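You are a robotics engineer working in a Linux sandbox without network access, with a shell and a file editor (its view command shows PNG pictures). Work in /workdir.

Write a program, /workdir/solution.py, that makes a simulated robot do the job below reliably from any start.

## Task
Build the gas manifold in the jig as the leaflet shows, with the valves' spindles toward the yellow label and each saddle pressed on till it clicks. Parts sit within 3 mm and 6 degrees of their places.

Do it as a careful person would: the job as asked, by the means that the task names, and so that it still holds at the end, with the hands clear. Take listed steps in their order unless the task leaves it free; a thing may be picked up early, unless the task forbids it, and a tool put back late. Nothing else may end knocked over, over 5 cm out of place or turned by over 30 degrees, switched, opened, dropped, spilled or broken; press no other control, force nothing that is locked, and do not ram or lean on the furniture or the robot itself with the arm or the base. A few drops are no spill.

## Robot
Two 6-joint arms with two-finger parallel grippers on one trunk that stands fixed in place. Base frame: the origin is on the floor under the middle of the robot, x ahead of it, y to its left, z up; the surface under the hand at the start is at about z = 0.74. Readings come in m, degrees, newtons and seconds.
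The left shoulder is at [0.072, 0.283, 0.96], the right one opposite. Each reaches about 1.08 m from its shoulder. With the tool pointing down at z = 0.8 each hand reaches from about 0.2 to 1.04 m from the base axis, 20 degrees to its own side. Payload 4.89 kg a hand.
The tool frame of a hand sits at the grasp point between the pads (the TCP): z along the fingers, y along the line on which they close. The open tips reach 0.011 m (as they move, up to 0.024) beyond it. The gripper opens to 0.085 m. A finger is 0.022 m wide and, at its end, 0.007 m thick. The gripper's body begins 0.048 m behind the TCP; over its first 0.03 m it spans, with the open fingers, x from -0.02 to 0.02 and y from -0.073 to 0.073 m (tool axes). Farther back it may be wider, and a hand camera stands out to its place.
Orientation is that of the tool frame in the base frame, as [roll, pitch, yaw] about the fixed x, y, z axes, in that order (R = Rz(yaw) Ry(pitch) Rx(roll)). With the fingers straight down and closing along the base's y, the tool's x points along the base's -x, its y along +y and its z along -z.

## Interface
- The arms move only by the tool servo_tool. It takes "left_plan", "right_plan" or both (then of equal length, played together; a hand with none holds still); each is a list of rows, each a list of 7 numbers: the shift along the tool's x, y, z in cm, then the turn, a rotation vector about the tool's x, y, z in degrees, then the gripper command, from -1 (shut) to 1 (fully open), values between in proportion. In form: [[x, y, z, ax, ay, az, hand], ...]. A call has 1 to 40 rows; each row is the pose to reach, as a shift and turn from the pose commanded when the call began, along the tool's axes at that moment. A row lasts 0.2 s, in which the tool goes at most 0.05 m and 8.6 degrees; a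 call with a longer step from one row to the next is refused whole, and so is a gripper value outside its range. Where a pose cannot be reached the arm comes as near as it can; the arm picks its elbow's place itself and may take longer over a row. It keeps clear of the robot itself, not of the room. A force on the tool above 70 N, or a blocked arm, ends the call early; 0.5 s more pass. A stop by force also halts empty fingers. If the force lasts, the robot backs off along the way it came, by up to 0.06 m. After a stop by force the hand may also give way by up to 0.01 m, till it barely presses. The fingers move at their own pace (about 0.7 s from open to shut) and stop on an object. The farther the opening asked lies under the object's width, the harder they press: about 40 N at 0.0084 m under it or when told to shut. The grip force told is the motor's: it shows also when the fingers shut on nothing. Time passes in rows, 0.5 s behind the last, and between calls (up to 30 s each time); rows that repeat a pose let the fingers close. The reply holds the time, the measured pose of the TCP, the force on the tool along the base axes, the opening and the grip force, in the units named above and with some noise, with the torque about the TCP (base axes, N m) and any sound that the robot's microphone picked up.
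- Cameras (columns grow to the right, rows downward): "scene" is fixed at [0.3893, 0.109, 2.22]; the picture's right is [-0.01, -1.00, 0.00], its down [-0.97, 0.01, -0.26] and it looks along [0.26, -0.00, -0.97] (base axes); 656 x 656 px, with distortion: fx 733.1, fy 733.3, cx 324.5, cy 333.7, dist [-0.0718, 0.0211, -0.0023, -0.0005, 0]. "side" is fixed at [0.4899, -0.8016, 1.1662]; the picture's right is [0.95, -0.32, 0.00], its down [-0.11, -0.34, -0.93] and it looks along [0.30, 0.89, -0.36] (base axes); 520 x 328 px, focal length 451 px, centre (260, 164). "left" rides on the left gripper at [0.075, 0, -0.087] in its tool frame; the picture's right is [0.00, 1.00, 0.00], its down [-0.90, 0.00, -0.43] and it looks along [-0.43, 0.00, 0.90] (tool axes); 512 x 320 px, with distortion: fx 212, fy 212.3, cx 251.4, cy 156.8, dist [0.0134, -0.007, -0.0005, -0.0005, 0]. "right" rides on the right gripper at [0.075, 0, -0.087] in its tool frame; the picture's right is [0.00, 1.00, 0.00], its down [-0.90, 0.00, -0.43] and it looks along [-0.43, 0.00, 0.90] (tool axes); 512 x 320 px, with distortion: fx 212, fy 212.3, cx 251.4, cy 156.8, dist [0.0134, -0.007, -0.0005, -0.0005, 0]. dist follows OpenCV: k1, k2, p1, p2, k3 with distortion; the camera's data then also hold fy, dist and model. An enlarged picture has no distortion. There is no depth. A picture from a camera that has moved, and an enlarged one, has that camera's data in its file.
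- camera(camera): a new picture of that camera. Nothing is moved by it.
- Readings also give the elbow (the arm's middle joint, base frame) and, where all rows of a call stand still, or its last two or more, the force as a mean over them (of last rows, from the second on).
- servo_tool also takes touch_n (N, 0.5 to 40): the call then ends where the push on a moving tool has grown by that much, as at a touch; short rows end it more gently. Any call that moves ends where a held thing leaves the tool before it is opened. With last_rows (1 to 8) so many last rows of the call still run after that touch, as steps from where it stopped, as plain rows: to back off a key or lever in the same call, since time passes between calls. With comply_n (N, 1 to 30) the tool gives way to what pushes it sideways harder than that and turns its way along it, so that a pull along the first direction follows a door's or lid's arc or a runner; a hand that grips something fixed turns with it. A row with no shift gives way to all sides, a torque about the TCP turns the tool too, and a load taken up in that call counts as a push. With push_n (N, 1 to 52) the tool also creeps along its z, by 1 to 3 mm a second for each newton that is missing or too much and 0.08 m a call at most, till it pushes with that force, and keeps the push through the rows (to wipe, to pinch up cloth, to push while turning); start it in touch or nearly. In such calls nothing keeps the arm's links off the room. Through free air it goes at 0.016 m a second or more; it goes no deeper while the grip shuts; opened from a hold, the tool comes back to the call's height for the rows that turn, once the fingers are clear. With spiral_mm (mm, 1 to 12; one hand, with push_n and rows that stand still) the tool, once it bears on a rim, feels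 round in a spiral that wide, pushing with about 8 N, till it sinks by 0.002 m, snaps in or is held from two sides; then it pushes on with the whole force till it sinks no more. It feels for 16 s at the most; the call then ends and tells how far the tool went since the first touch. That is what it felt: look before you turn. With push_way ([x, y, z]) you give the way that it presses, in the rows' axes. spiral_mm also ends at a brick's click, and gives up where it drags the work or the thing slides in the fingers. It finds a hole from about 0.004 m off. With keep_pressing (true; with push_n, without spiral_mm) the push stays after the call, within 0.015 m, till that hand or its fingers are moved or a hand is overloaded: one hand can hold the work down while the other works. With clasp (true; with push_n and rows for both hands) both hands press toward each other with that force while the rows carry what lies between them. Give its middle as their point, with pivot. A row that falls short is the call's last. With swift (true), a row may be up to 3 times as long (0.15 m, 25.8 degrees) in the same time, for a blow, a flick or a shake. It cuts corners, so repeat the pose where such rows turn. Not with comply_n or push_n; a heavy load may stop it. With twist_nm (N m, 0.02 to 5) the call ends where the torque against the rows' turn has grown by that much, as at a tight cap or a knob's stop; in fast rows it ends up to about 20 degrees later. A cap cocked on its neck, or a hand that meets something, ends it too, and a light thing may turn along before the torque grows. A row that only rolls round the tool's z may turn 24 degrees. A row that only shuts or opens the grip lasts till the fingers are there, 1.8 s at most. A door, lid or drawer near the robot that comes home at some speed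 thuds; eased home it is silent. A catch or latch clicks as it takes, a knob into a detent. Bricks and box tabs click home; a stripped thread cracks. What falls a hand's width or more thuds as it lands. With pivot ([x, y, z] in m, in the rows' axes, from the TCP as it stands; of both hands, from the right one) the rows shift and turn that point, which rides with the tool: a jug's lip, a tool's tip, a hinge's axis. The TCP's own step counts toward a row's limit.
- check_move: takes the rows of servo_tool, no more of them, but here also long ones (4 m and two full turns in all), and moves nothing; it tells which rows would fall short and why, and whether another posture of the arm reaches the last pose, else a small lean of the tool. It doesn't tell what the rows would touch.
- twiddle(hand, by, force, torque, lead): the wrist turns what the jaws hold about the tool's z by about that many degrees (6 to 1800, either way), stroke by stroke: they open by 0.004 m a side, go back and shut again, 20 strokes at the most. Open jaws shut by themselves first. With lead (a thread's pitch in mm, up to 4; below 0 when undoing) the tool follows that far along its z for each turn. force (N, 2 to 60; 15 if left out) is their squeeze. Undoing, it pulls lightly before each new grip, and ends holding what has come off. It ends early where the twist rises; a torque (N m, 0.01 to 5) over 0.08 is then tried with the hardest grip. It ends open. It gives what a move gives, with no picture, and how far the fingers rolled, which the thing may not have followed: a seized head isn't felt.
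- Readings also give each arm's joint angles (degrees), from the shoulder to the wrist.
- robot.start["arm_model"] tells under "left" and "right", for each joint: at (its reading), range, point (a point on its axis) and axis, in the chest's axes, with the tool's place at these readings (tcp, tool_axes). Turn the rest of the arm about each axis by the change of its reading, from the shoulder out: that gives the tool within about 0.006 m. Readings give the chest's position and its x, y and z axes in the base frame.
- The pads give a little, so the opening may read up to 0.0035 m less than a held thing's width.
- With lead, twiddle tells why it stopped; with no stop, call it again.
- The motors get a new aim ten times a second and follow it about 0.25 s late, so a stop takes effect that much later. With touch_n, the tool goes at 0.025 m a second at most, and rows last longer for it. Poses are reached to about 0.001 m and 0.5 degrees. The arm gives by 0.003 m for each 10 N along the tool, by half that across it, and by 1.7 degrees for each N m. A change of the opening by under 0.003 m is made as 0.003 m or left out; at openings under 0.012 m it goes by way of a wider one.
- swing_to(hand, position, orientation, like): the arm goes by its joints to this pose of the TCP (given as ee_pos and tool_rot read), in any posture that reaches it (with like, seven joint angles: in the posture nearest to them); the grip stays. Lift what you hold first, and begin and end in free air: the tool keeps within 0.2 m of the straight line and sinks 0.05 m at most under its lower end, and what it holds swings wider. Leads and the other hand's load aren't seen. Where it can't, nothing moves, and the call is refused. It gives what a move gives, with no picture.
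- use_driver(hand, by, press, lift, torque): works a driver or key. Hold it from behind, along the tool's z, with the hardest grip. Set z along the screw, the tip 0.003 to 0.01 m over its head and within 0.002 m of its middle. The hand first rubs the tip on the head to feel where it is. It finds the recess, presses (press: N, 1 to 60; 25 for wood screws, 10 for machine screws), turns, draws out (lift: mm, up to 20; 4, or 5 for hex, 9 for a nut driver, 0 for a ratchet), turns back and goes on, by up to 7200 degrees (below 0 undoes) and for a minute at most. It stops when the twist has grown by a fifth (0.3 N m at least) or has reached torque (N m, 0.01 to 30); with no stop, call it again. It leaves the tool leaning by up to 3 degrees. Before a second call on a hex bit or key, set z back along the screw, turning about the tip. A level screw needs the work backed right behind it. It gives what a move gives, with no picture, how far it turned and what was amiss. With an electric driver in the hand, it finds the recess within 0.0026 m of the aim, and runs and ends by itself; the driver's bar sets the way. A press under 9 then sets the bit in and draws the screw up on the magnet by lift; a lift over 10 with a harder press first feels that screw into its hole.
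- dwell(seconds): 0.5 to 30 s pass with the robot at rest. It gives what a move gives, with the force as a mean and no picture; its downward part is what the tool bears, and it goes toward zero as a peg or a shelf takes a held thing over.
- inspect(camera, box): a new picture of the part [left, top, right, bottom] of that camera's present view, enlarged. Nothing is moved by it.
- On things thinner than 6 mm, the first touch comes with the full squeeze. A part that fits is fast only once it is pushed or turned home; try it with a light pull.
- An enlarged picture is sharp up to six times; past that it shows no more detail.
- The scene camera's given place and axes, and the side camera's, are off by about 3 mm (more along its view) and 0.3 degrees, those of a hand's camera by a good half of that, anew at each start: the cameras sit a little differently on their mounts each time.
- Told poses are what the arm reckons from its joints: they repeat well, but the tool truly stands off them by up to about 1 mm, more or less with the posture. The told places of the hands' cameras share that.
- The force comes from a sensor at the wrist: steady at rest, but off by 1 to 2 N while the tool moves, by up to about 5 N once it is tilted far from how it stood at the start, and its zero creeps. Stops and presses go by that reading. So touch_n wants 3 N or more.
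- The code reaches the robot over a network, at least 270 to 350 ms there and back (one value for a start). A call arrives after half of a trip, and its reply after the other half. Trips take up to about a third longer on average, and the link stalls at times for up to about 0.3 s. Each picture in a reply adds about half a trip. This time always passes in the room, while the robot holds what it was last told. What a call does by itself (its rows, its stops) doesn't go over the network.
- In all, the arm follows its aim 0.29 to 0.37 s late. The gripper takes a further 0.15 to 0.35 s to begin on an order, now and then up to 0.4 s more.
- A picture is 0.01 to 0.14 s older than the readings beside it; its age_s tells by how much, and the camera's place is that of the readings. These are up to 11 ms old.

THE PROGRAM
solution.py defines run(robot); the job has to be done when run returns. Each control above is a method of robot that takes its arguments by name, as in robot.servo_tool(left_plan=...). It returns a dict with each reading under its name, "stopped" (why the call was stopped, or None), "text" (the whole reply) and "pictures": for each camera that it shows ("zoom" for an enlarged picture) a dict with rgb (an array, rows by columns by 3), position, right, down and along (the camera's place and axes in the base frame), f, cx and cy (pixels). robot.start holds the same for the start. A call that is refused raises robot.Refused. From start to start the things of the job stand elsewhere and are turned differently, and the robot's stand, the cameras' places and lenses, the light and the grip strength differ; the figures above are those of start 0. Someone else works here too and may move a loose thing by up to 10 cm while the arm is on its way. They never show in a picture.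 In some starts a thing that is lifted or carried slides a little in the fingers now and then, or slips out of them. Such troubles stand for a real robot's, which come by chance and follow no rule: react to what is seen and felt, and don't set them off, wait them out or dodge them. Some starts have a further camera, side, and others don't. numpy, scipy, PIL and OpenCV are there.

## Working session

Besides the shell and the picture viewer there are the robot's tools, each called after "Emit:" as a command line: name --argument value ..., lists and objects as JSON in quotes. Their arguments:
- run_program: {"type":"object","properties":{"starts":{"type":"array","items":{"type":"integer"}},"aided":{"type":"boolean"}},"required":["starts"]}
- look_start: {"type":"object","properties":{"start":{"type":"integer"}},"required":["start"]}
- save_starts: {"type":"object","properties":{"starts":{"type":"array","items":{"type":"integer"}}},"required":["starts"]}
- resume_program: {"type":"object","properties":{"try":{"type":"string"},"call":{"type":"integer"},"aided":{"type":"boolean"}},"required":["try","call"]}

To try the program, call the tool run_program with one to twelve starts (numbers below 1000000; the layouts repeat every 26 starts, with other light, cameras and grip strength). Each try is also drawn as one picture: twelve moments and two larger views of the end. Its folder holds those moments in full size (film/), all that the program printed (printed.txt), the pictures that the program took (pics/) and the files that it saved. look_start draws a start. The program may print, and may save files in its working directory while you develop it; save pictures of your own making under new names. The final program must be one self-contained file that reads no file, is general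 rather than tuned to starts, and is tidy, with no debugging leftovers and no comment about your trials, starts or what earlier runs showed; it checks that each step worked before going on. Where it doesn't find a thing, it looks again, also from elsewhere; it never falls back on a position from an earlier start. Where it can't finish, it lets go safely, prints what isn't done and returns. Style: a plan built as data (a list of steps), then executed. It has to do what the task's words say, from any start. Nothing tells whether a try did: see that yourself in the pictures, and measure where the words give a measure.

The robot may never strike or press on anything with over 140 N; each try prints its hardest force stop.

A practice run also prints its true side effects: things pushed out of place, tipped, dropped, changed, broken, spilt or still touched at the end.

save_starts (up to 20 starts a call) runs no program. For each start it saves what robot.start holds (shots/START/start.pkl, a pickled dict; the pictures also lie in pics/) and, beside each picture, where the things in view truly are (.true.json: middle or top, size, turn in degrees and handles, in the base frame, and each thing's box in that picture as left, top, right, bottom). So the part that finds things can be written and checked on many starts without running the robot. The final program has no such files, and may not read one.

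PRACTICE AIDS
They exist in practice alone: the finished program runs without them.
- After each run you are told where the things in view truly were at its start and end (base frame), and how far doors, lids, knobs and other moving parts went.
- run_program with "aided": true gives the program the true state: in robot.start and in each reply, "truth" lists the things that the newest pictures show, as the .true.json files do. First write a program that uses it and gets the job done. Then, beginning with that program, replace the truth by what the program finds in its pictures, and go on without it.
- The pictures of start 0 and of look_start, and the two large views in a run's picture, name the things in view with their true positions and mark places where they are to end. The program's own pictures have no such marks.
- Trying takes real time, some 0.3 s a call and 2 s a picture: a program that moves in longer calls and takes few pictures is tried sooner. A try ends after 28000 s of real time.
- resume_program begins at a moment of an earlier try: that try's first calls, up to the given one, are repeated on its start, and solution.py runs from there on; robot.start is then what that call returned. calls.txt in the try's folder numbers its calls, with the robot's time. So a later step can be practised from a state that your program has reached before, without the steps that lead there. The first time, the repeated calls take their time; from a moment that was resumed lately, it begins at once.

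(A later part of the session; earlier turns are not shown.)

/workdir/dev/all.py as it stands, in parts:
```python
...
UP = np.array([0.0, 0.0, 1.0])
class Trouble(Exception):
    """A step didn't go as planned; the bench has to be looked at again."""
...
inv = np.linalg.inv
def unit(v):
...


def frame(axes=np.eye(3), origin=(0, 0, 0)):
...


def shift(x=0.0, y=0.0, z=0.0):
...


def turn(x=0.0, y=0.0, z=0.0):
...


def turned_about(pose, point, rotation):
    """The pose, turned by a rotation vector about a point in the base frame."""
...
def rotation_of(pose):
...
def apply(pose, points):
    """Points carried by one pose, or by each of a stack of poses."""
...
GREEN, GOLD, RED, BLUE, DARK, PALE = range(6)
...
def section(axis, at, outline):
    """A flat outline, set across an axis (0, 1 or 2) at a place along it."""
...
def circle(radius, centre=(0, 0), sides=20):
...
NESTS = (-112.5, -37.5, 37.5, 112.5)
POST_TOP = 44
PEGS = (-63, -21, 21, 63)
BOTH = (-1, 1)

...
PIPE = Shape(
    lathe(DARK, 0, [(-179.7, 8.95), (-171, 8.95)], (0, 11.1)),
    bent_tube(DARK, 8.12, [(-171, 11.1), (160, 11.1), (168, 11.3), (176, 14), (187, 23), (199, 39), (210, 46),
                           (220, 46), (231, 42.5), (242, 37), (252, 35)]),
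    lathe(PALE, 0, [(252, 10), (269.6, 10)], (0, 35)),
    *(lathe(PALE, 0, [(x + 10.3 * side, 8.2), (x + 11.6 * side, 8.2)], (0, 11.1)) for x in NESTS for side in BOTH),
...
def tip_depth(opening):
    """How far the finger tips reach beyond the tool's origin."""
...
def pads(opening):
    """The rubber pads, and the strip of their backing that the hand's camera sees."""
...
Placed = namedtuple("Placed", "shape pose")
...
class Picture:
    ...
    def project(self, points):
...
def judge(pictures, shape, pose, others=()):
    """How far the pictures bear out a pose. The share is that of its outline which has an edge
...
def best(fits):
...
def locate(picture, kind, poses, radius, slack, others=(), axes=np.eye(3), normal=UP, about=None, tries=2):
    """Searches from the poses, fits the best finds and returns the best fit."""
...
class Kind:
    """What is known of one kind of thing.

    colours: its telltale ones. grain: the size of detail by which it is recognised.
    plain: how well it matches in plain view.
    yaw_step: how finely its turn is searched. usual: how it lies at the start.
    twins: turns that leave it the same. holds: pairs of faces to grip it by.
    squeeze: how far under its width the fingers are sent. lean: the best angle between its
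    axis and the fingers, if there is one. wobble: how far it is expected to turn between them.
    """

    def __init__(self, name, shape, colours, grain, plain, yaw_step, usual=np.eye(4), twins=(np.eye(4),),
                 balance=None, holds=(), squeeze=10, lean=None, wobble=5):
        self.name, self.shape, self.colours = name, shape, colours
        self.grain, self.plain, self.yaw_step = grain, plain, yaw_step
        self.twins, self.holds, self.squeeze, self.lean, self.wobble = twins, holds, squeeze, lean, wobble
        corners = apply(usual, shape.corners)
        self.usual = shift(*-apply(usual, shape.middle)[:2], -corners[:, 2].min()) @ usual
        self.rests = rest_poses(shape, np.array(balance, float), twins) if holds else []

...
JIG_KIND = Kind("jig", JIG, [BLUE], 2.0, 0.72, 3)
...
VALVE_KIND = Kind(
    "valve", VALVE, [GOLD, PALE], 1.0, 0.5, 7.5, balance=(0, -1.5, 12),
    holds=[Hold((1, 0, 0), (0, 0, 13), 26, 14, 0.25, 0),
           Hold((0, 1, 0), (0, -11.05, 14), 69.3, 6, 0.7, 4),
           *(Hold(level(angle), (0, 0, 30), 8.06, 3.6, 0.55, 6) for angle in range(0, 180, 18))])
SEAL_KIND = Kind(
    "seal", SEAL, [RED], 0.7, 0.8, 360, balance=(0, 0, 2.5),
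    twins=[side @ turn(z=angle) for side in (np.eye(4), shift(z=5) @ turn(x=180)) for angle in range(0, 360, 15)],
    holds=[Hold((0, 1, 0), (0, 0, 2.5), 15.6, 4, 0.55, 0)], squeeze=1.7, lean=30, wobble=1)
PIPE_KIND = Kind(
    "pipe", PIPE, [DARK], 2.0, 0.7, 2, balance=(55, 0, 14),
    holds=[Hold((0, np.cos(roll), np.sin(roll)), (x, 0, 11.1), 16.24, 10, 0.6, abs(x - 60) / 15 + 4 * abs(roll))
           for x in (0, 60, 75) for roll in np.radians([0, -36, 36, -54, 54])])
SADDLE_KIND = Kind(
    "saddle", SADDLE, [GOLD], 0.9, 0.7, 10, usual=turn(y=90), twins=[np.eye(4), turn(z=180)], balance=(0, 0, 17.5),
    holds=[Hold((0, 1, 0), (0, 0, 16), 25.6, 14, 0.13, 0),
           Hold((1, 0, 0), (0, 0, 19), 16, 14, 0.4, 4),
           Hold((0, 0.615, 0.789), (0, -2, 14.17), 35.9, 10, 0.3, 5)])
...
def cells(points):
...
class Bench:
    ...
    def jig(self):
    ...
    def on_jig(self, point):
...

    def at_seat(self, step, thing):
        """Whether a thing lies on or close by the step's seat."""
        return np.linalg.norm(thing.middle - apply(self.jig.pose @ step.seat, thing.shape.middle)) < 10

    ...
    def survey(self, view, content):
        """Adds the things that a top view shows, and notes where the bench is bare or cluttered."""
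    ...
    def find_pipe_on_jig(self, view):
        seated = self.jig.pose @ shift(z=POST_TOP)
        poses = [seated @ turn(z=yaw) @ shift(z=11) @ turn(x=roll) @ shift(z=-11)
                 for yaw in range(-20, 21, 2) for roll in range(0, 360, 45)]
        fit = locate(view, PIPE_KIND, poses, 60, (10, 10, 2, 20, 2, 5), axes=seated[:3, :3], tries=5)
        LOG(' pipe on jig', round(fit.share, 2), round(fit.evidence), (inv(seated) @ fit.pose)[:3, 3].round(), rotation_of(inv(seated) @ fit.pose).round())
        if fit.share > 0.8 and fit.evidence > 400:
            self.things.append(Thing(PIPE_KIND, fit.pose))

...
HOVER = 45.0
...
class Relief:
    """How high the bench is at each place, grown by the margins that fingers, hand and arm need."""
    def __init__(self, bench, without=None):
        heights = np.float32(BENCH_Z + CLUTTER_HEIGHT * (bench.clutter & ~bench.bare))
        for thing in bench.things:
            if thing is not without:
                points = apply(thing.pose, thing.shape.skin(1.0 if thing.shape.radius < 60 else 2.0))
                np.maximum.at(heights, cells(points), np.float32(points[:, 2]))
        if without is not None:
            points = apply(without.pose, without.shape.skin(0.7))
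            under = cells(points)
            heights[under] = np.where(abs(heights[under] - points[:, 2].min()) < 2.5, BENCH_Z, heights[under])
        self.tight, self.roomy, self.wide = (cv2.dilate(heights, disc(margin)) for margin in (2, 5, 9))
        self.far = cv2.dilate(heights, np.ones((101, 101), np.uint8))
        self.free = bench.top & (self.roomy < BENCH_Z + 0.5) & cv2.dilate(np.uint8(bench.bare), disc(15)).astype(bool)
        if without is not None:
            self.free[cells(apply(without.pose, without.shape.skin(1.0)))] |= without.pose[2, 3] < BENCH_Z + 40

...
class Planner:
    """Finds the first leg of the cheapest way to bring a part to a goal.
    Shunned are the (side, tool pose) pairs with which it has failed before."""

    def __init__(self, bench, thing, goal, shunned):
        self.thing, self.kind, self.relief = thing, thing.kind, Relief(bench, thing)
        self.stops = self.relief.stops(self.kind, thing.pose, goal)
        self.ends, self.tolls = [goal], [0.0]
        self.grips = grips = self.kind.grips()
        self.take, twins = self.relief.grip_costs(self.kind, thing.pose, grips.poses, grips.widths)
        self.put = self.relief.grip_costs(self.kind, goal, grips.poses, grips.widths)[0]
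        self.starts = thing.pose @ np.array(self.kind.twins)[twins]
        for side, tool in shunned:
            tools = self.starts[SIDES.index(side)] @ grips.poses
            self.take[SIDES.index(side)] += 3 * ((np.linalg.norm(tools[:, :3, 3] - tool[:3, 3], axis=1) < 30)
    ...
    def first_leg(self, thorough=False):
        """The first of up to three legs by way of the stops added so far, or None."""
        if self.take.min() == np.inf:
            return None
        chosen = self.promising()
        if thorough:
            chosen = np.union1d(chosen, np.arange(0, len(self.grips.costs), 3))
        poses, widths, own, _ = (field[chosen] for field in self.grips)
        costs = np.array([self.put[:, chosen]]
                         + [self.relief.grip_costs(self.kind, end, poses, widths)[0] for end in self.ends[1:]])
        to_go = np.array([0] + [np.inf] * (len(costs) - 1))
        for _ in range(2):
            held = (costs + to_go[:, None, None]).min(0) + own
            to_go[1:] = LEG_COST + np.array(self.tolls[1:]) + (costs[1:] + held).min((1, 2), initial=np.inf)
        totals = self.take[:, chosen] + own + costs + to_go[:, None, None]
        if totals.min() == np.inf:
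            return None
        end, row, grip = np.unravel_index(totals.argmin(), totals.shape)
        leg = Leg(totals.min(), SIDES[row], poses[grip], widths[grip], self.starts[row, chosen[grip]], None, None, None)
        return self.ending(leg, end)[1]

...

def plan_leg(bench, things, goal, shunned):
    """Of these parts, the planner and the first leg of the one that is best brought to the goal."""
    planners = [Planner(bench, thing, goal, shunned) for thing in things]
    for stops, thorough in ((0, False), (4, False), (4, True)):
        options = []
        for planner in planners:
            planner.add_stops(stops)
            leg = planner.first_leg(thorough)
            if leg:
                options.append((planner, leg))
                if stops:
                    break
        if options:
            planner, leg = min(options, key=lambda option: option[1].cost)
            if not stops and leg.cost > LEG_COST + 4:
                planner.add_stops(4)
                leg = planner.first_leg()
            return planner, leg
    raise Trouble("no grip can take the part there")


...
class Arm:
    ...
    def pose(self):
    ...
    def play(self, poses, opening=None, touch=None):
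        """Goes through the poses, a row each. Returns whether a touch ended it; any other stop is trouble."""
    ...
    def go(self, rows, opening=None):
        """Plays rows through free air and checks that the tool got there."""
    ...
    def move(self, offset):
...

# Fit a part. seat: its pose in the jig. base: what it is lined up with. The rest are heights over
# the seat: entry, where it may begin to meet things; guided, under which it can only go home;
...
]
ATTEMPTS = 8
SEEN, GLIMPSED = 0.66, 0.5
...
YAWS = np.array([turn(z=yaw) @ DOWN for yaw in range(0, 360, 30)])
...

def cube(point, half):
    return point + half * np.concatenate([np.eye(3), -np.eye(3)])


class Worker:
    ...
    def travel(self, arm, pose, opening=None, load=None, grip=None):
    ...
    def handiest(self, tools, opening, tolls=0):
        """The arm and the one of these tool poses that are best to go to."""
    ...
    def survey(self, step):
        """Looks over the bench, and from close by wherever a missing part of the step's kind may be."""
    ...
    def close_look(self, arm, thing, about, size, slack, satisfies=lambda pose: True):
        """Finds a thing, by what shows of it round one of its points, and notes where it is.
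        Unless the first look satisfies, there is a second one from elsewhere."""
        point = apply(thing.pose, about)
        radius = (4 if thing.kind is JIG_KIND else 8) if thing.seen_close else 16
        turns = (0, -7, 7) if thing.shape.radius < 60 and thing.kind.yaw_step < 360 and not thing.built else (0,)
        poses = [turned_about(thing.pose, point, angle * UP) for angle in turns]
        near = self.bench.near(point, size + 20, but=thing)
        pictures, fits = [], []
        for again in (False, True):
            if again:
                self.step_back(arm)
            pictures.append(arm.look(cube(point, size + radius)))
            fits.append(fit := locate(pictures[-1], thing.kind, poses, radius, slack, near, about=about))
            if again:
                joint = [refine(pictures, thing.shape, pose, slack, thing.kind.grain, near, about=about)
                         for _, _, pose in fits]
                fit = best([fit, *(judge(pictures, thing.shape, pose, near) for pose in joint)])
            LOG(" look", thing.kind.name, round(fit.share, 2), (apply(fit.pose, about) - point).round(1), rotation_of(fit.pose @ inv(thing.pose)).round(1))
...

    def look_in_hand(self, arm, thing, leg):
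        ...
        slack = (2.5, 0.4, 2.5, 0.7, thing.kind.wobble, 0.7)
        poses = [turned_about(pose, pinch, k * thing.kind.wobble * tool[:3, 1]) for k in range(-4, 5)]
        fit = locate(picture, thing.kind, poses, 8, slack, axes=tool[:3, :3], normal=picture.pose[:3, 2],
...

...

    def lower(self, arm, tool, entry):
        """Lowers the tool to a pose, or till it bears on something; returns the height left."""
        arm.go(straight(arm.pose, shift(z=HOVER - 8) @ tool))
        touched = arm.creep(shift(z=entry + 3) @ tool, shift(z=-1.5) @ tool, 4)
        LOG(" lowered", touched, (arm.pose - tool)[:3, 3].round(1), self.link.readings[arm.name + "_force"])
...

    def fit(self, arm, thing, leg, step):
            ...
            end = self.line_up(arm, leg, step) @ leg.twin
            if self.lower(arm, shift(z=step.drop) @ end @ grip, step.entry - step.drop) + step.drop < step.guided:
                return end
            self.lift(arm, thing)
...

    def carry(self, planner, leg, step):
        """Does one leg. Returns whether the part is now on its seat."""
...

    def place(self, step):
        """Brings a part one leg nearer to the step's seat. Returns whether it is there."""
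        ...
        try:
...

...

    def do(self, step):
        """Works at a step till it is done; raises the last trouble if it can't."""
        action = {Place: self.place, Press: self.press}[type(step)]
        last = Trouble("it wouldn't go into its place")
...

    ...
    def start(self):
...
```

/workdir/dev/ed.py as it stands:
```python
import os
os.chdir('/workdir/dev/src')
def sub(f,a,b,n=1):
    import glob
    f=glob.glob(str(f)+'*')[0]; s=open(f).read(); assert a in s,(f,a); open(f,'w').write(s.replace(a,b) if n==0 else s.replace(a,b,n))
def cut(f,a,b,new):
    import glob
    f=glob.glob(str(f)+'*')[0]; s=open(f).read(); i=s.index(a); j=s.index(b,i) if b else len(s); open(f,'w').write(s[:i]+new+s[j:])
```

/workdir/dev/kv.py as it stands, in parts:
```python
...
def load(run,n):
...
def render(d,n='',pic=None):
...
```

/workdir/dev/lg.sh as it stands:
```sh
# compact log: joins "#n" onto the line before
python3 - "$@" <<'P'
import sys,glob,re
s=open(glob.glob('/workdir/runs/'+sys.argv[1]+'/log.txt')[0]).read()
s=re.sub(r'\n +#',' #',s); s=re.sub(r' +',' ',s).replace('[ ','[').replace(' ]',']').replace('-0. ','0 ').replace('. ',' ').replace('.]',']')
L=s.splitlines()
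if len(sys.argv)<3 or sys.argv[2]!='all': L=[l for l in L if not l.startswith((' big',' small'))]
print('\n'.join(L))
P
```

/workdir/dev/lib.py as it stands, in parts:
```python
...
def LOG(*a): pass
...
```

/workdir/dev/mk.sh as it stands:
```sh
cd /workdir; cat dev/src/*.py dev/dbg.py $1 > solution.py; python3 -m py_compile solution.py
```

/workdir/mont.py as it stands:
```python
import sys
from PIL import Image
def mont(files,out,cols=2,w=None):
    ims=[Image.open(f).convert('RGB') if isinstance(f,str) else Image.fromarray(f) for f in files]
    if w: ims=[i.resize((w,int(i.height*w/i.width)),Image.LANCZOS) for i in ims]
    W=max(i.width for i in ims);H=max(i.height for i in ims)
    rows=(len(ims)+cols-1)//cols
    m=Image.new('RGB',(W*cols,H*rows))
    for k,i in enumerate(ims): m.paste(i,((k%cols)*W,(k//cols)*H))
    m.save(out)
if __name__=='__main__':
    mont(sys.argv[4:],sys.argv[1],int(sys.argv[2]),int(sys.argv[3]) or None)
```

View /workdir/v/a.png

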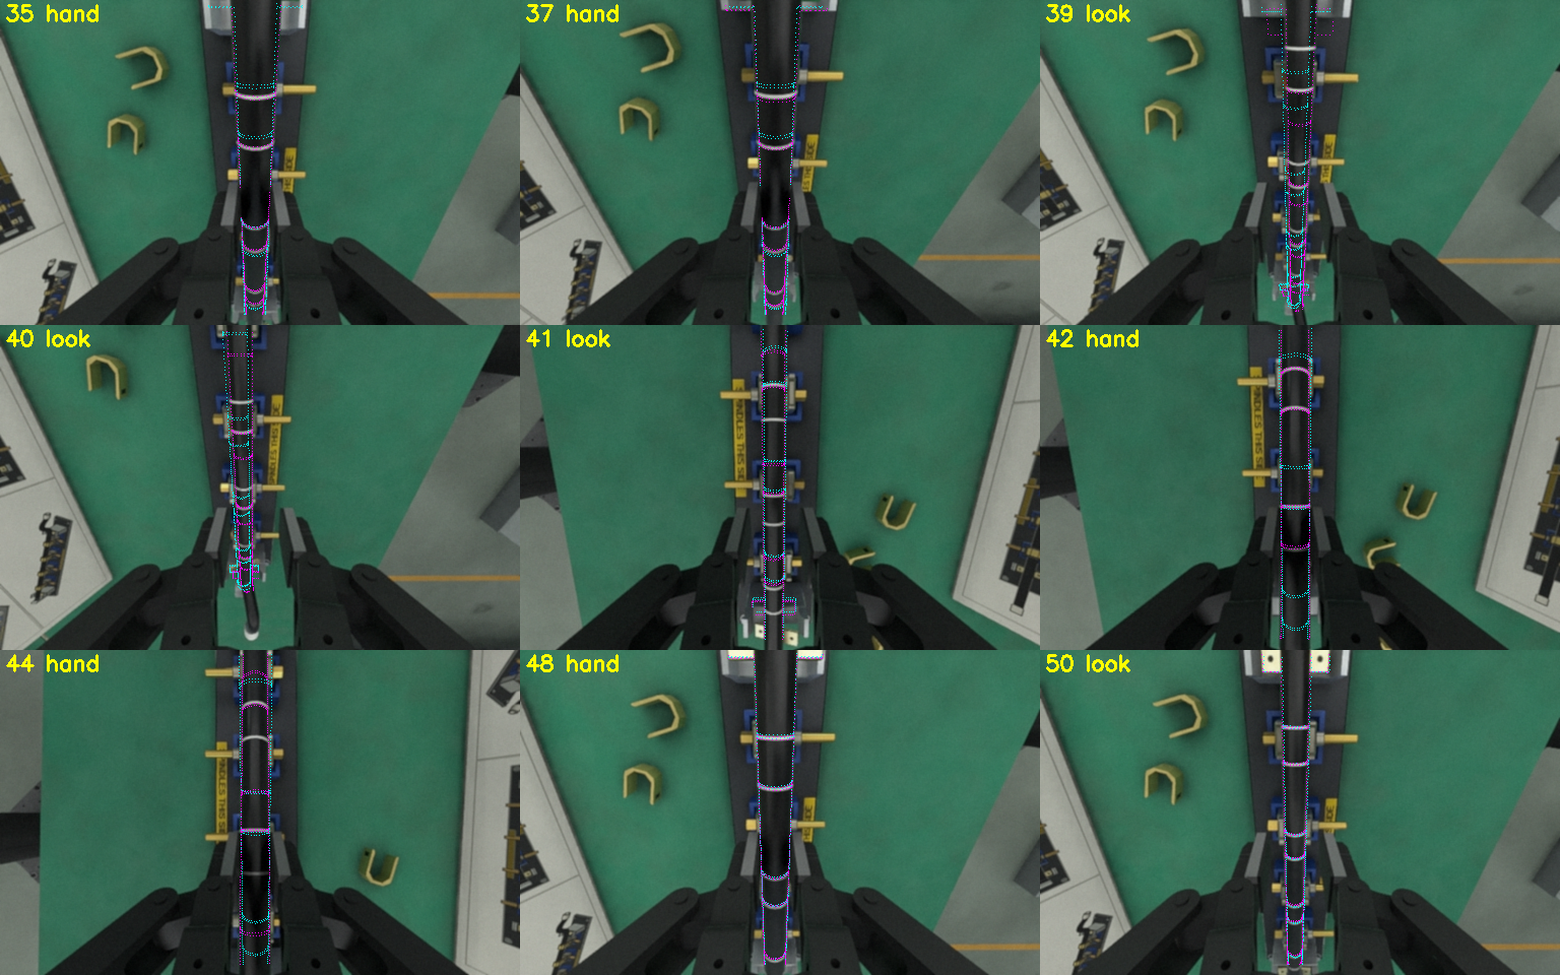

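```bash
cd /workdir; cat > dev/z8.py <<'E'
import sys
a=sys.argv[1:]; sys.argv=['x']; __name__='z'
exec(open('/workdir/dev/kv.py').read())
K=PIPE_KIND; ims=[]
for s in a:
    r,n=s.split(':'); d=load(glob.glob('/workdir/runs/'+r[:3]+'_start'+r[3:])[0],n); t=time.time(); pic=d['pic']; pose=d['prior']
    old=judge([pic],PIPE,d['T'].pose,d['O']); print(s,d['name'],'old %.2f %.0f'%old[:2],end=' ')
    if d['name']=='hand':
        tool=d['tool']; pinch=apply(tool,(tip_depth(16.5)-6)*UP)
        poses=[turned_about(pose@shift(x=x),pinch,k*5*tool[:3,1]) for k in range(-4,5) for x in range(-24,25,6)]
        f=locate(pic,K,poses,4,(2.5,0.4,2.5,0.7,5,0.7),axes=tool[:3,:3],normal=pic.pose[:3,2],about=apply(inv(pose),pinch),tries=10)
        print('new %.2f %.0f'%f[:2],(apply(inv(tool)@f.pose@inv(pose),pinch)-apply(inv(tool),pinch)).round(1),rotation_of(inv(tool)@f.pose@inv(pose)@tool).round(1),'%.0fs'%(time.time()-t))
    else:
        poses=[pose@shift(x=x) for x in range(-30,31,6)]
        f=locate(pic,K,poses,8,(3,3,2,4,4,4),d['O'],about=d['about'],tries=4)
        print('new %.2f %.0f'%f[:2],(apply(f.pose,d['about'])-apply(pose,d['about'])).round(1),rotation_of(f.pose@inv(pose)).round(1),'%.0fs'%(time.time()-t))
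    d['T']=Placed(PIPE,f.pose); del d['prior']; ims.append(render(d,s))
mont(ims,'/workdir/v/a.png',3,None)
E
python3 dev/z8.py 01826:35 01826:37 01826:39 01826:41 01826:42 01826:44
```

```text
01826:35 hand old 1580.27 1 new 1579.83 1 [-1.  -0.1  0.6] [0.  8.8 0.2] 1s
01826:37 hand old 1616.21 1 new 1616.51 1 [-3.1 -0.1  3. ] [-0.   7.5  0.3] 1s
01826:39 look old 1733.21 1 new 2456.34 1 [ -3.  -12.3   1.3] [0.5 0.2 0.2] 1s
01826:41 look old 617.44 1 new 929.89 1 [ -0.9 -25.3   1.4] [-0.6  0.6  0.1] 1s
01826:42 hand old 754.76 1 new 787.40 1 [-18.6  -0.2 -12.8] [ -0.  -12.5   0.1] 1s
01826:44 hand old 672.29 1 new 876.45 1 [-17.6  -0.3 -14. ] [  0.  -19.2   0. ] 1s
```

View /workdir/v/a.png

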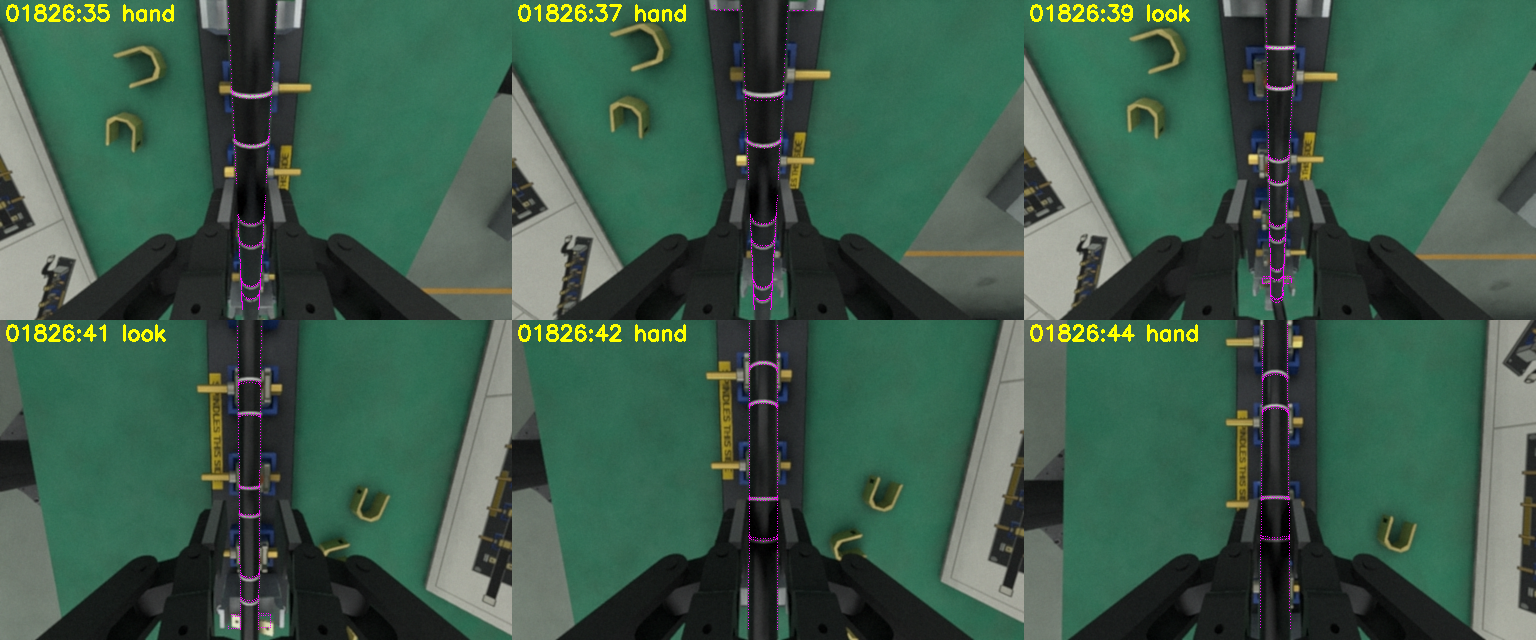

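```bash
cd /workdir; cat > dev/z9.py <<'E'
import sys
a=sys.argv[1:]; sys.argv=['x']; __name__='z'
exec(open('/workdir/dev/kv.py').read())
K=PIPE_KIND; ims=[]
for s in a:
    r,n=s.split(':'); d=load(glob.glob('/workdir/runs/'+r[:3]+'_start'+r[3:])[0],n); t=time.time(); pic=d['pic']; pose=d['prior']
    tool=d['tool']; pinch=apply(tool,(tip_depth(16.5)-6)*UP)
    def desc(f): return '%.2f %.0f'%(f.share,f.evidence),(apply(inv(tool)@f.pose@inv(pose),pinch)-apply(inv(tool),pinch)).round(1).tolist(),rotation_of(inv(tool)@f.pose@inv(pose)@tool).round(1).tolist()
    print(s,'old',*desc(judge([pic],PIPE,d['T'].pose)))
    fits=[]; los=unit(pinch-pic.eye)
    for dep in range(-8,17,4):
        poses=[shift(*dep*los)@turned_about(pose@shift(x=x),pinch,k*2.5*tool[:3,1]) for k in range(-8,9) for x in range(-6,7,6)]
        f=locate(pic,K,poses,4,(12,0.4,12,0.7,10,0.7),axes=tool[:3,:3],normal=pic.pose[:3,2],about=apply(inv(pose),pinch),tries=3)
        fits.append(f); print('   ',dep,*desc(f))
    d['T']=Placed(PIPE,best(fits).pose); del d['prior']; ims.append(cv2.resize(render(d,s)[:,156:356],None,fx=2.5,fy=2.5,interpolation=cv2.INTER_NEAREST))
mont(ims,'/workdir/v/a.png',3,None)
E
python3 dev/z9.py 01826:35 01826:37 01826:48
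```

```text
01826:35 old 0.95 1580 [-0.9, -0.1, 0.5] [0.0, 8.9, 0.2]
    -8 0.95 1553 [-1.0, -0.1, 0.6] [0.0, 8.8, 0.2]
    -4 0.73 462 [-4.5, -0.2, -11.9] [0.0, -10.1, -0.0]
    0 0.72 677 [-7.3, -0.0, 7.5] [-0.1, -0.0, -0.6]
    4 0.74 735 [-7.3, -0.1, 7.7] [-0.1, -0.2, -0.7]
    8 0.95 1573 [-1.0, -0.1, 0.6] [0.0, 8.8, 0.2]
    12 0.85 1315 [-9.2, -0.1, 5.0] [0.2, 9.2, 0.1]
    16 0.80 1383 [-9.2, -0.0, 6.2] [-0.1, 11.8, 0.2]
01826:37 old 0.92 1616 [-3.2, -0.1, 3.0] [0.0, 7.4, 0.3]
    -8 0.97 1569 [-1.1, -0.1, 0.9] [0.0, 8.0, 0.3]
    -4 0.97 1560 [-1.2, -0.1, 1.0] [0.0, 8.0, 0.3]
    0 0.93 1600 [-3.2, -0.1, 3.2] [0.0, 7.4, 0.3]
    4 0.93 1596 [-3.2, -0.1, 3.1] [-0.0, 7.4, 0.3]
    8 0.92 1602 [-3.2, -0.1, 3.1] [-0.0, 7.4, 0.3]
    12 0.93 1596 [-3.2, -0.1, 3.2] [-0.0, 7.4, 0.3]
    16 0.93 1593 [-3.2, -0.1, 3.1] [-0.0, 7.4, 0.3]
01826:48 old 0.94 1217 [-0.6, -0.0, 0.1] [-0.0, 0.2, 0.1]
    -8 0.96 1236 [-0.6, -0.1, 0.1] [-0.0, 0.3, 0.1]
    -4 0.83 784 [-4.1, 0.0, 3.0] [-0.0, -5.7, 0.0]
    0 0.81 918 [-6.7, -0.1, 3.4] [0.0, 0.2, 0.1]
    4 0.81 911 [-6.7, -0.1, 3.3] [0.1, 0.2, 0.1]
    8 0.84 851 [-4.5, -0.0, 5.5] [-0.0, -4.1, 0.2]
    12 0.84 853 [-4.5, -0.0, 5.5] [-0.0, -4.1, 0.3]
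    16 0.79 1034 [-7.8, -0.1, 4.6] [-0.1, 4.7, 0.2]
```

View /workdir/v/a.png

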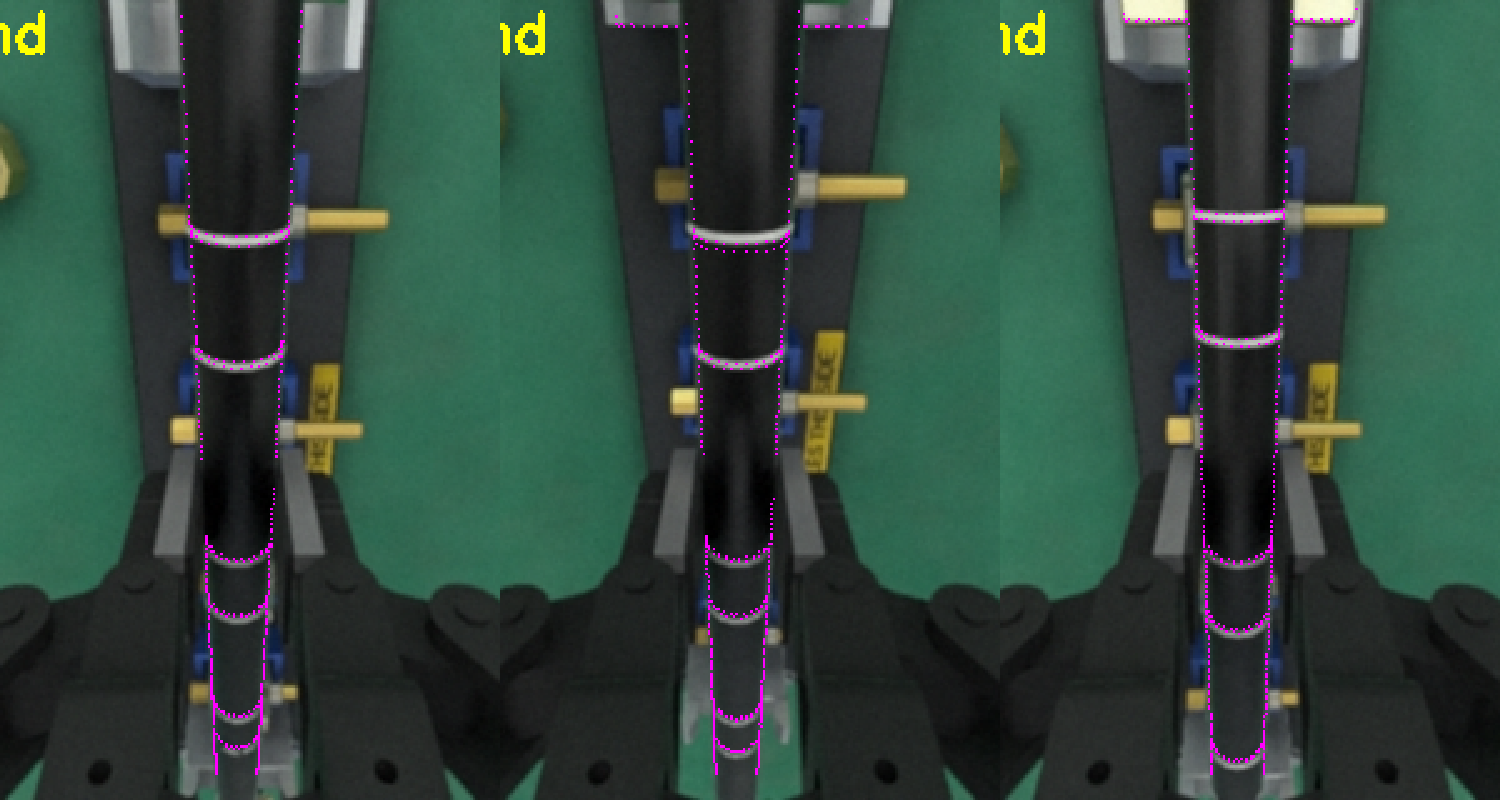

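```bash
cd /workdir; cat > /tmp/e.py <<'E'
exec(open('/workdir/dev/ed.py').read())
# aliases
sub(40,'''axis and the fingers, if there is one. wobble: how far it is expected to turn between them.
''','''axis and the fingers, if there is one. wobble: how far it is expected to turn between them.
    slides: shifts along its x after which it may look much the same.
''')
sub(40,'lean=None, wobble=5):','lean=None, wobble=5, slides=(0,)):')
sub(40,'self.grain, self.plain, self.yaw_step = grain, plain, yaw_step','self.grain, self.plain, self.yaw_step, self.slides = grain, plain, yaw_step, slides')
sub(40,'"pipe", PIPE, [DARK], 2.0, 0.7, 2, balance=(55, 0, 14),','"pipe", PIPE, [DARK], 2.0, 0.7, 2, balance=(55, 0, 14), slides=range(-30, 31, 6),')
sub(90,'poses = [turned_about(thing.pose, point, angle * UP) for angle in turns]','poses = [turned_about(thing.pose, point, angle * UP) @ shift(x) for angle in turns for x in thing.kind.slides]')
sub(90,'slack, near, about=about))\n            if again','slack, near, about=about, tries=3))\n            if again')
sub(90,'poses = [turned_about(pose, pinch, k * thing.kind.wobble * tool[:3, 1]) for k in range(-4, 5)]','''poses = [turned_about(pose @ shift(x), pinch, k * thing.kind.wobble * tool[:3, 1])
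                 for k in range(-4, 5) for x in thing.kind.slides]''')
sub(20,'POST_TOP = 44\n','POST_TOP = 44\nPIPE_SEAT = shift(z=POST_TOP)\n')
sub(50,'self.jig.pose @ shift(z=POST_TOP)','self.jig.pose @ PIPE_SEAT')
cut(90,'# Fit a part.','ATTEMPTS','''# Fit a part. seat: its pose in the jig. base: what it is lined up with. push: the most force to lower
# it with. The rest are heights over the seat: entry, where it may begin to meet things; guided,
# under which it can only go home; drop, where it is let go.
Place = namedtuple("Place", "name kind seat base push entry guided drop")
# Move the parts that the pipe would shut in further off.
Clear = namedtuple("Clear", "name kind seat")
# Press a part that has been placed down to its seat, till it clicks.
Press = namedtuple("Press", "name kind seat")

PLAN = [
    *(Place(f"valve {n} in its nest", VALVE_KIND, shift(x, 0, 16), JIG_KIND, 4, 8, 6, 0)
      for n, x in enumerate(NESTS, 1)),
    *(Place(f"seal {n} on its spigot", SEAL_KIND, shift(x, 0, 42), VALVE_KIND, 4, 10, 7, 4)
      for n, x in enumerate(NESTS, 1)),
    Clear("saddles out of the pipe's way", SADDLE_KIND, shift(NESTS[0], 0, 37.5)),
    Place("pipe on the valves", PIPE_KIND, PIPE_SEAT, JIG_KIND, 10, 24, 3.5, 0),
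    *(step for n, x in enumerate(NESTS, 1) for step in (
        Place(f"saddle {n} over its valve", SADDLE_KIND, shift(x, 0, 37.5), JIG_KIND, 4, 26, 2.3, 0),
        Press(f"saddle {n} pressed till it clicks", SADDLE_KIND, shift(x, 0, 35.8)))),
]
''')
sub(90,'def lower(self, arm, tool, entry):','def lower(self, arm, tool, entry, push=4):')
sub(90,'shift(z=-1.5) @ tool, 4)','shift(z=-1.5) @ tool, push)')
sub(90,'''            if self.lower(arm, shift(z=step.drop) @ end @ grip, step.entry - step.drop) + step.drop < step.guided:
''','''            left = self.lower(arm, shift(z=step.drop) @ end @ grip, step.entry - step.drop, step.push)
            if left + step.drop < step.guided:
''')
# planner: reserved, direct
sub(70,'''        if without is not None:
            self.free[cells''','''        if bench.jig:
            self.free[cells(bench.pipe_shadow(20))] = False
        if without is not None:
            self.free[cells''')
sub(50,'''    def at_seat(''','''    def pipe_shadow(self, margin=0):
        """Points on the bench under the place where the pipe goes, and a margin round them."""
        line = np.linspace(PIPE.corners.min(0), PIPE.corners.max(0), 90) * [1, 0, 0]
        return apply(self.jig.pose, (line[:, None] + section(2, 0, circle(margin))).reshape(-1, 3))

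    def at_seat(''')
sub(70,'''    Shunned are the (side, tool pose) pairs with which it has failed before."""

    def __init__(self, bench, thing, goal, shunned):
        self.thing, self.kind, self.relief = thing, thing.kind, Relief(bench, thing)''','''    Shunned are the (side, tool pose) pairs with which it has failed before.
    Unless direct, that leg ends at a stop on the bench."""

    def __init__(self, bench, thing, goal, shunned, direct):
        self.thing, self.kind, self.relief, self.direct = thing, thing.kind, Relief(bench, thing), direct''')
sub(70,'''        totals = self.take''','''        to_go[0] = 0 if self.direct else np.inf
        totals = self.take''')
sub(70,'def plan_leg(bench, things, goal, shunned):','def plan_leg(bench, things, goal, shunned, direct):')
sub(70,'Planner(bench, thing, goal, shunned) for','Planner(bench, thing, goal, shunned, direct) for')
cut(90,'    def place(self, step):','    def do(self, step)','''    def advance(self, things, step, goal, direct=True):
        """Brings one of the parts a leg nearer to a goal in the jig. Returns whether it is there."""
        planner, leg = plan_leg(self.bench, things, self.bench.jig.pose @ goal, self.shunned, direct)
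        LOG("LEG t", self.link.readings["time_s"], step.name, "LR"[leg.side < 0], leg.start[:2, 3].round(), "w", leg.width, "c %.1f" % leg.cost, "tilt", np.degrees(np.arcsin([(leg.start @ leg.grip)[2, 0], (leg.end @ leg.grip)[2, 0]])).round(), "" if leg.final else leg.end[:2, 3].round())
        try:
            planner.thing.built = self.carry(planner, leg, step)
        except Trouble:
            self.shunned.append((leg.side, leg.start @ leg.grip))
            raise
        if planner.thing.built:
            planner.thing.pose = self.bench.jig.pose @ step.seat
        return planner.thing.built

    def loose_parts(self, step):
        if self.stale or not self.bench.loose(step.kind):
            self.survey(step)
        return self.bench.loose(step.kind)

    def place(self, step):
        """Works on the part that is at the seat, else on one that lies on the jig, else on the handiest."""
        loose = self.loose_parts(step)
        loose = ([thing for thing in loose if self.bench.at_seat(step, thing)]
                 or [thing for thing in loose if self.bench.on_jig(thing.middle)] or loose)
        return self.advance(loose, step, shift(z=step.drop) @ step.seat)

    def clear(self, step):
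        """Moves one of the parts that lie near where the pipe will be. Returns whether there was none."""
        near = [thing for thing in self.loose_parts(step)
                if np.linalg.norm((self.bench.pipe_shadow() - thing.middle)[:, :2], axis=1).min() < 58]
        if near:
            self.advance(near, step, step.seat, direct=False)
        return not near

    def press(self, step):
        """Presses on the part with shut fingers, harder and harder. Returns whether it has clicked."""
        if not self.link.clicked:
            top = apply(self.bench.jig.pose @ step.seat, step.kind.shape.corners.max(0) * UP)
            leans = (0, -15, 15, -30, 30)
            tools = np.concatenate([frame(self.bench.jig.pose[:3, :3], top) @ YAWS[::3] @ on_tips(lean) for lean in leans])
            arm, above = self.handiest(shift(z=6) @ tools, 0, np.repeat(np.abs(leans) / 10, 4))
            self.travel(arm, shift(z=HOVER - 6) @ above, 0)
            if self.lower(arm, shift(z=-6) @ above, 6) > 5:
                raise Trouble(f"the {step.kind.name} stands too high")
            for force in (22, 30, 38):
                if not self.link.clicked:
                    depths = np.linspace(0, 4 + force / 2, 16)[1:]
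                    arm.play([shift(z=-depth) @ arm.pose for depth in depths] + [arm.pose] * 2, touch=force)
                    LOG(" press", force, (arm.pose - above)[2, 3].round(1) + 6, np.degrees(np.arcsin(above[2, 0])).round())
            arm.move(HOVER * UP)
        return self.link.clicked

''')
sub(90,'{Place: self.place, Press: self.press}','{Place: self.place, Clear: self.clear, Press: self.press}')
sub(90,'''def cube(''','''def on_tips(lean):
    """The tool, leaning about its y, with the foremost line of its shut fingers' rounded tips on the origin."""
    return shift(z=-4) @ turn(y=lean) @ shift(7 * np.sign(lean), 0, 4 - tip_depth(0))


def cube(''')
E
python3 /tmp/e.py; sh dev/mk.sh; cat > /tmp/t.py <<'E'
exec(open('/workdir/dev/lib.py').read())
for lean in (0,15,-15,30,-30):
    c=apply(on_tips(lean),pads(0).corners); i=c[:,2].argmax(); print(lean,c[i].round(2))
E
python3 /tmp/t.py
```

```text
0 [-7.  -1.4  0. ]
15 [-0.52 -1.4  -0.03]
-15 [ 0.52 -6.7  -0.03]
30 [ 0.52 -1.4  -0.03]
-30 [-0.52 -6.7  -0.03]
```

Emit:
run_program --starts '[10,11]'

```text
start 10: the program crashed; ended at 311 s after 147 calls; force stops 0; side effects: none; picture: runs/019_start10/film.png
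truly, at the start (base frame, m): short manifold pipe middle [0.681, -0.136, 0.769], turned 78.0 degrees; clip-on valve middle [0.922, 0.538, 0.758], turned -9.0 degrees; valve seal middle [0.93, -0.24, 0.762], turned -118.0 degrees; clip-on valve middle [0.82, 0.368, 0.758], turned 143.0 degrees; valve seal middle [0.91, -0.277, 0.762], turned -118.0 degrees; clip-on valve middle [0.971, 0.257, 0.758], turned 105.0 degrees; valve seal middle [0.891, -0.313, 0.762], turned -118.0 degrees; clip-on valve middle [0.744, 0.197, 0.758], turned 109.0 degrees; valve seal middle [0.871, -0.35, 0.762], turned -118.0 degrees; spring saddle middle [0.923, -0.088, 0.748], turned 9.0 degrees; spring saddle middle [0.818, -0.16, 0.748], turned -98.0 degrees; spring saddle middle [0.798, -0.266, 0.748], turned 152.0 degrees; spring saddle middle [0.946, -0.021, 0.748], turned -133.0 degrees; seal board middle [0.9, -0.295, 0.751], turned -118.0 degrees
truly, at the end (base frame, m): short manifold pipe middle [0.681, -0.136, 0.769], turned 78.0 degrees; clip-on valve middle [0.819, 0.062, 0.774], turned -90.0 degrees; valve seal middle [0.83, 0.062, 0.784], turned 34.0 degrees; clip-on valve middle [0.819, 0.138, 0.774], turned -90.0 degrees; valve seal middle [0.83, 0.212, 0.784], turned 23.0 degrees; clip-on valve middle [0.819, -0.012, 0.774], turned -90.0 degrees; valve seal middle [0.83, 0.138, 0.784], turned 36.0 degrees; clip-on valve middle [0.819, 0.212, 0.774], turned -90.0 degrees; valve seal middle [0.831, -0.012, 0.784], turned 81.0 degrees; spring saddle middle [0.923, -0.088, 0.748], turned 9.0 degrees; spring saddle middle [0.818, -0.16, 0.748], turned -98.0 degrees; spring saddle middle [0.798, -0.266, 0.748], turned 152.0 degrees; spring saddle middle [0.946, -0.021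, 0.748], turned -133.0 degrees; seal board middle [0.901, -0.295, 0.751], turned -118.0 degrees; leaflet middle [1.15, 0.199, 0.873], turned -97.0 degrees
Traceback (most recent call last):
  File "solution.py", line 1778, in run
    worker.do(step)
    ~~~~~~~~~^^^^^^
  File "solution.py", line 1753, in do
    if action(step):
       ~~~~~~^^^^^^
  File "solution.py", line 1725, in clear
    self.advance(near, step, step.seat, direct=False)
    ~~~~~~~~~~~~^^^^^^^^^^^^^^^^^^^^^^^^^^^^^^^^^^^^^
  File "solution.py", line 1697, in advance
    planner, leg = plan_leg(self.bench, things, self.bench.jig.pose @ goal, self.shunned, direct)
                   ~~~~~~~~^^^^^^^^^^^^^^^^^^^^^^^^^^^^^^^^^^^^^^^^^^^^^^^^^^^^^^^^^^^^^^^^^^^^^^
  File "solution.py", line 1207, in plan_leg
    leg = planner.first_leg(thorough)
  File "solution.py", line 1177, in first_leg
    to_go[0] = 0 if self.direct else np.inf
    ~~~~~^^^
OverflowError: cannot convert float infinity to integer

start 11: the program ran to its end; ended at 315 s after 155 calls; force stops 0; side effects: none; picture: runs/019_start11/film.png
truly, at the start (base frame, m): short manifold pipe middle [0.732, 0.078, 0.769], turned 89.0 degrees; clip-on valve middle [1.014, 0.292, 0.758], turned 13.0 degrees; valve seal middle [0.904, -0.255, 0.762], turned -92.0 degrees; clip-on valve middle [1.025, 0.49, 0.758], turned 125.0 degrees; valve seal middle [0.903, -0.297, 0.762], turned -92.0 degrees; clip-on valve middle [0.9, 0.368, 0.758], turned 99.0 degrees; valve seal middle [0.902, -0.339, 0.762], turned -92.0 degrees; clip-on valve middle [0.815, 0.091, 0.758], turned 43.0 degrees; valve seal middle [0.901, -0.381, 0.762], turned -92.0 degrees; spring saddle middle [0.702, -0.418, 0.748], turned -151.0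 degrees; spring saddle middle [0.976, -0.413, 0.748], turned 64.0 degrees; spring saddle middle [0.969, -0.03, 0.748], turned -86.0 degrees; spring saddle middle [0.815, -0.314, 0.748], turned -90.0 degrees
truly, at the end (base frame, m): short manifold pipe middle [0.732, 0.078, 0.769], turned 89.0 degrees; clip-on valve middle [0.969, -0.007, 0.753], turned -159.0 degrees; valve seal middle [0.904, -0.255, 0.762], turned -92.0 degrees; clip-on valve middle [0.869, 0.013, 0.774], turned -90.0 degrees; valve seal middle [0.903, -0.297, 0.762], turned -92.0 degrees; clip-on valve middle [0.869, 0.088, 0.774], turned -90.0 degrees; valve seal middle [0.902, -0.339, 0.762], turned -92.0 degrees; clip-on valve middle [0.869, 0.162, 0.774], turned -90.0 degrees; valve seal middle [0.901, -0.381, 0.762], turned -92.0 degrees; spring saddle middle [0.702, -0.418, 0.748], turned -151.0 degrees; spring saddle middle [0.976, -0.413, 0.748], turned 64.0 degrees; spring saddle middle [0.963, -0.046, 0.748], turned -18.0 degrees; spring saddle middle [0.815, -0.314, 0.748], turned -90.0 degrees
valve 2 in its nest: the valve isn't where it was
valve 3 in its nest: stopped in row 6 (left hand): the held 
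valve 4 in its nest: no grip can take the part there
valve 4 in its nest: no grip can take the part there
valve 4 in its nest: no grip can take the part there
valve 4 in its nest: no grip can take the part there
valve 4 in its nest: no grip can take the part there
valve 4 in its nest: no grip can take the part there
valve 4 in its nest: no grip can take the part there
valve 4 in its nest: no grip can take the part there
Stopped: no grip can take the part there. Not done: valve 4 in its nest, seal 1 on its spigot, seal 2 on its spigot, seal 3 on its spigot, seal 4 on its spigot, saddles out of the pipe's way, pipe on the valves, saddle 1 over its valve, saddle 1 pressed till it clicks, saddle 2 over its valve, saddle 2 pressed till it clicks, saddle 3 over its valve, saddle 3 pressed till it clicks, saddle 4 over its valve, saddle 4 pressed till it clicks.
```

```bash
cd /workdir; python3 - <<'E'
exec(open('/workdir/dev/ed.py').read())
sub(70,'to_go = np.array([0] + [np.inf]','to_go = np.array([0.0] + [np.inf]')
E
sh dev/lg.sh 019_start11 all| tail -42 | cut -c1-150 | grep -v "small seal\|big " | head -40; n=$(ls runs/019_start11/k*.pkl | wc -l); python3 - <<E
import sys; sys.argv=['x']; __name__='z'
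exec(open('/workdir/dev/kv.py').read())
d=load('/workdir/runs/019_start11',$n); print(d['name'])
pic=d['pic']; u,v=pic.project(np.array([965,-15,745.])).astype(int)
a=np.clip(pic.rgb,0,255).astype(np.uint8)[v-100:v+100,u-100:u+100]; b=render(d)[v-100:v+100,u-100:u+100]
mont([cv2.resize(x,None,fx=3,fy=3) for x in (a,b)],'/workdir/v/a.png',2,None)
E
```

```text
 small valve 0.83 [947 -5 753]
 small saddle 0.75 [967 -60 748]
 small saddle 0.69 [981 -396 748]
 small saddle 0.62 [692 -428 748]
 small saddle 0.65 [820 -328 748]
 small valve 0.16 [741 -130 755]
 small valve 0.2 [719 199 755] #25
TROUBLE valve 4 in its nest: no grip can take the part there
 small valve 0.83 [947 -4 753]
 small saddle 0.74 [967 -60 748]
 small saddle 0.7 [981 -396 748]
 small saddle 0.61 [692 -428 748]
 small saddle 0.66 [820 -328 748]
 small valve 0.19 [741 -132 755]
 small valve 0.21 [719 200 755] #26
TROUBLE valve 4 in its nest: no grip can take the part there
 small valve 0.83 [947 -4 753]
 small saddle 0.74 [967 -60 748]
 small saddle 0.68 [981 -396 748]
 small saddle 0.62 [692 -428 748]
 small saddle 0.65 [820 -328 748]
 small saddle 0.19 [733 -126 742]
 small valve 0.2 [719 199 755] #27
TROUBLE valve 4 in its nest: no grip can take the part there
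survey
```

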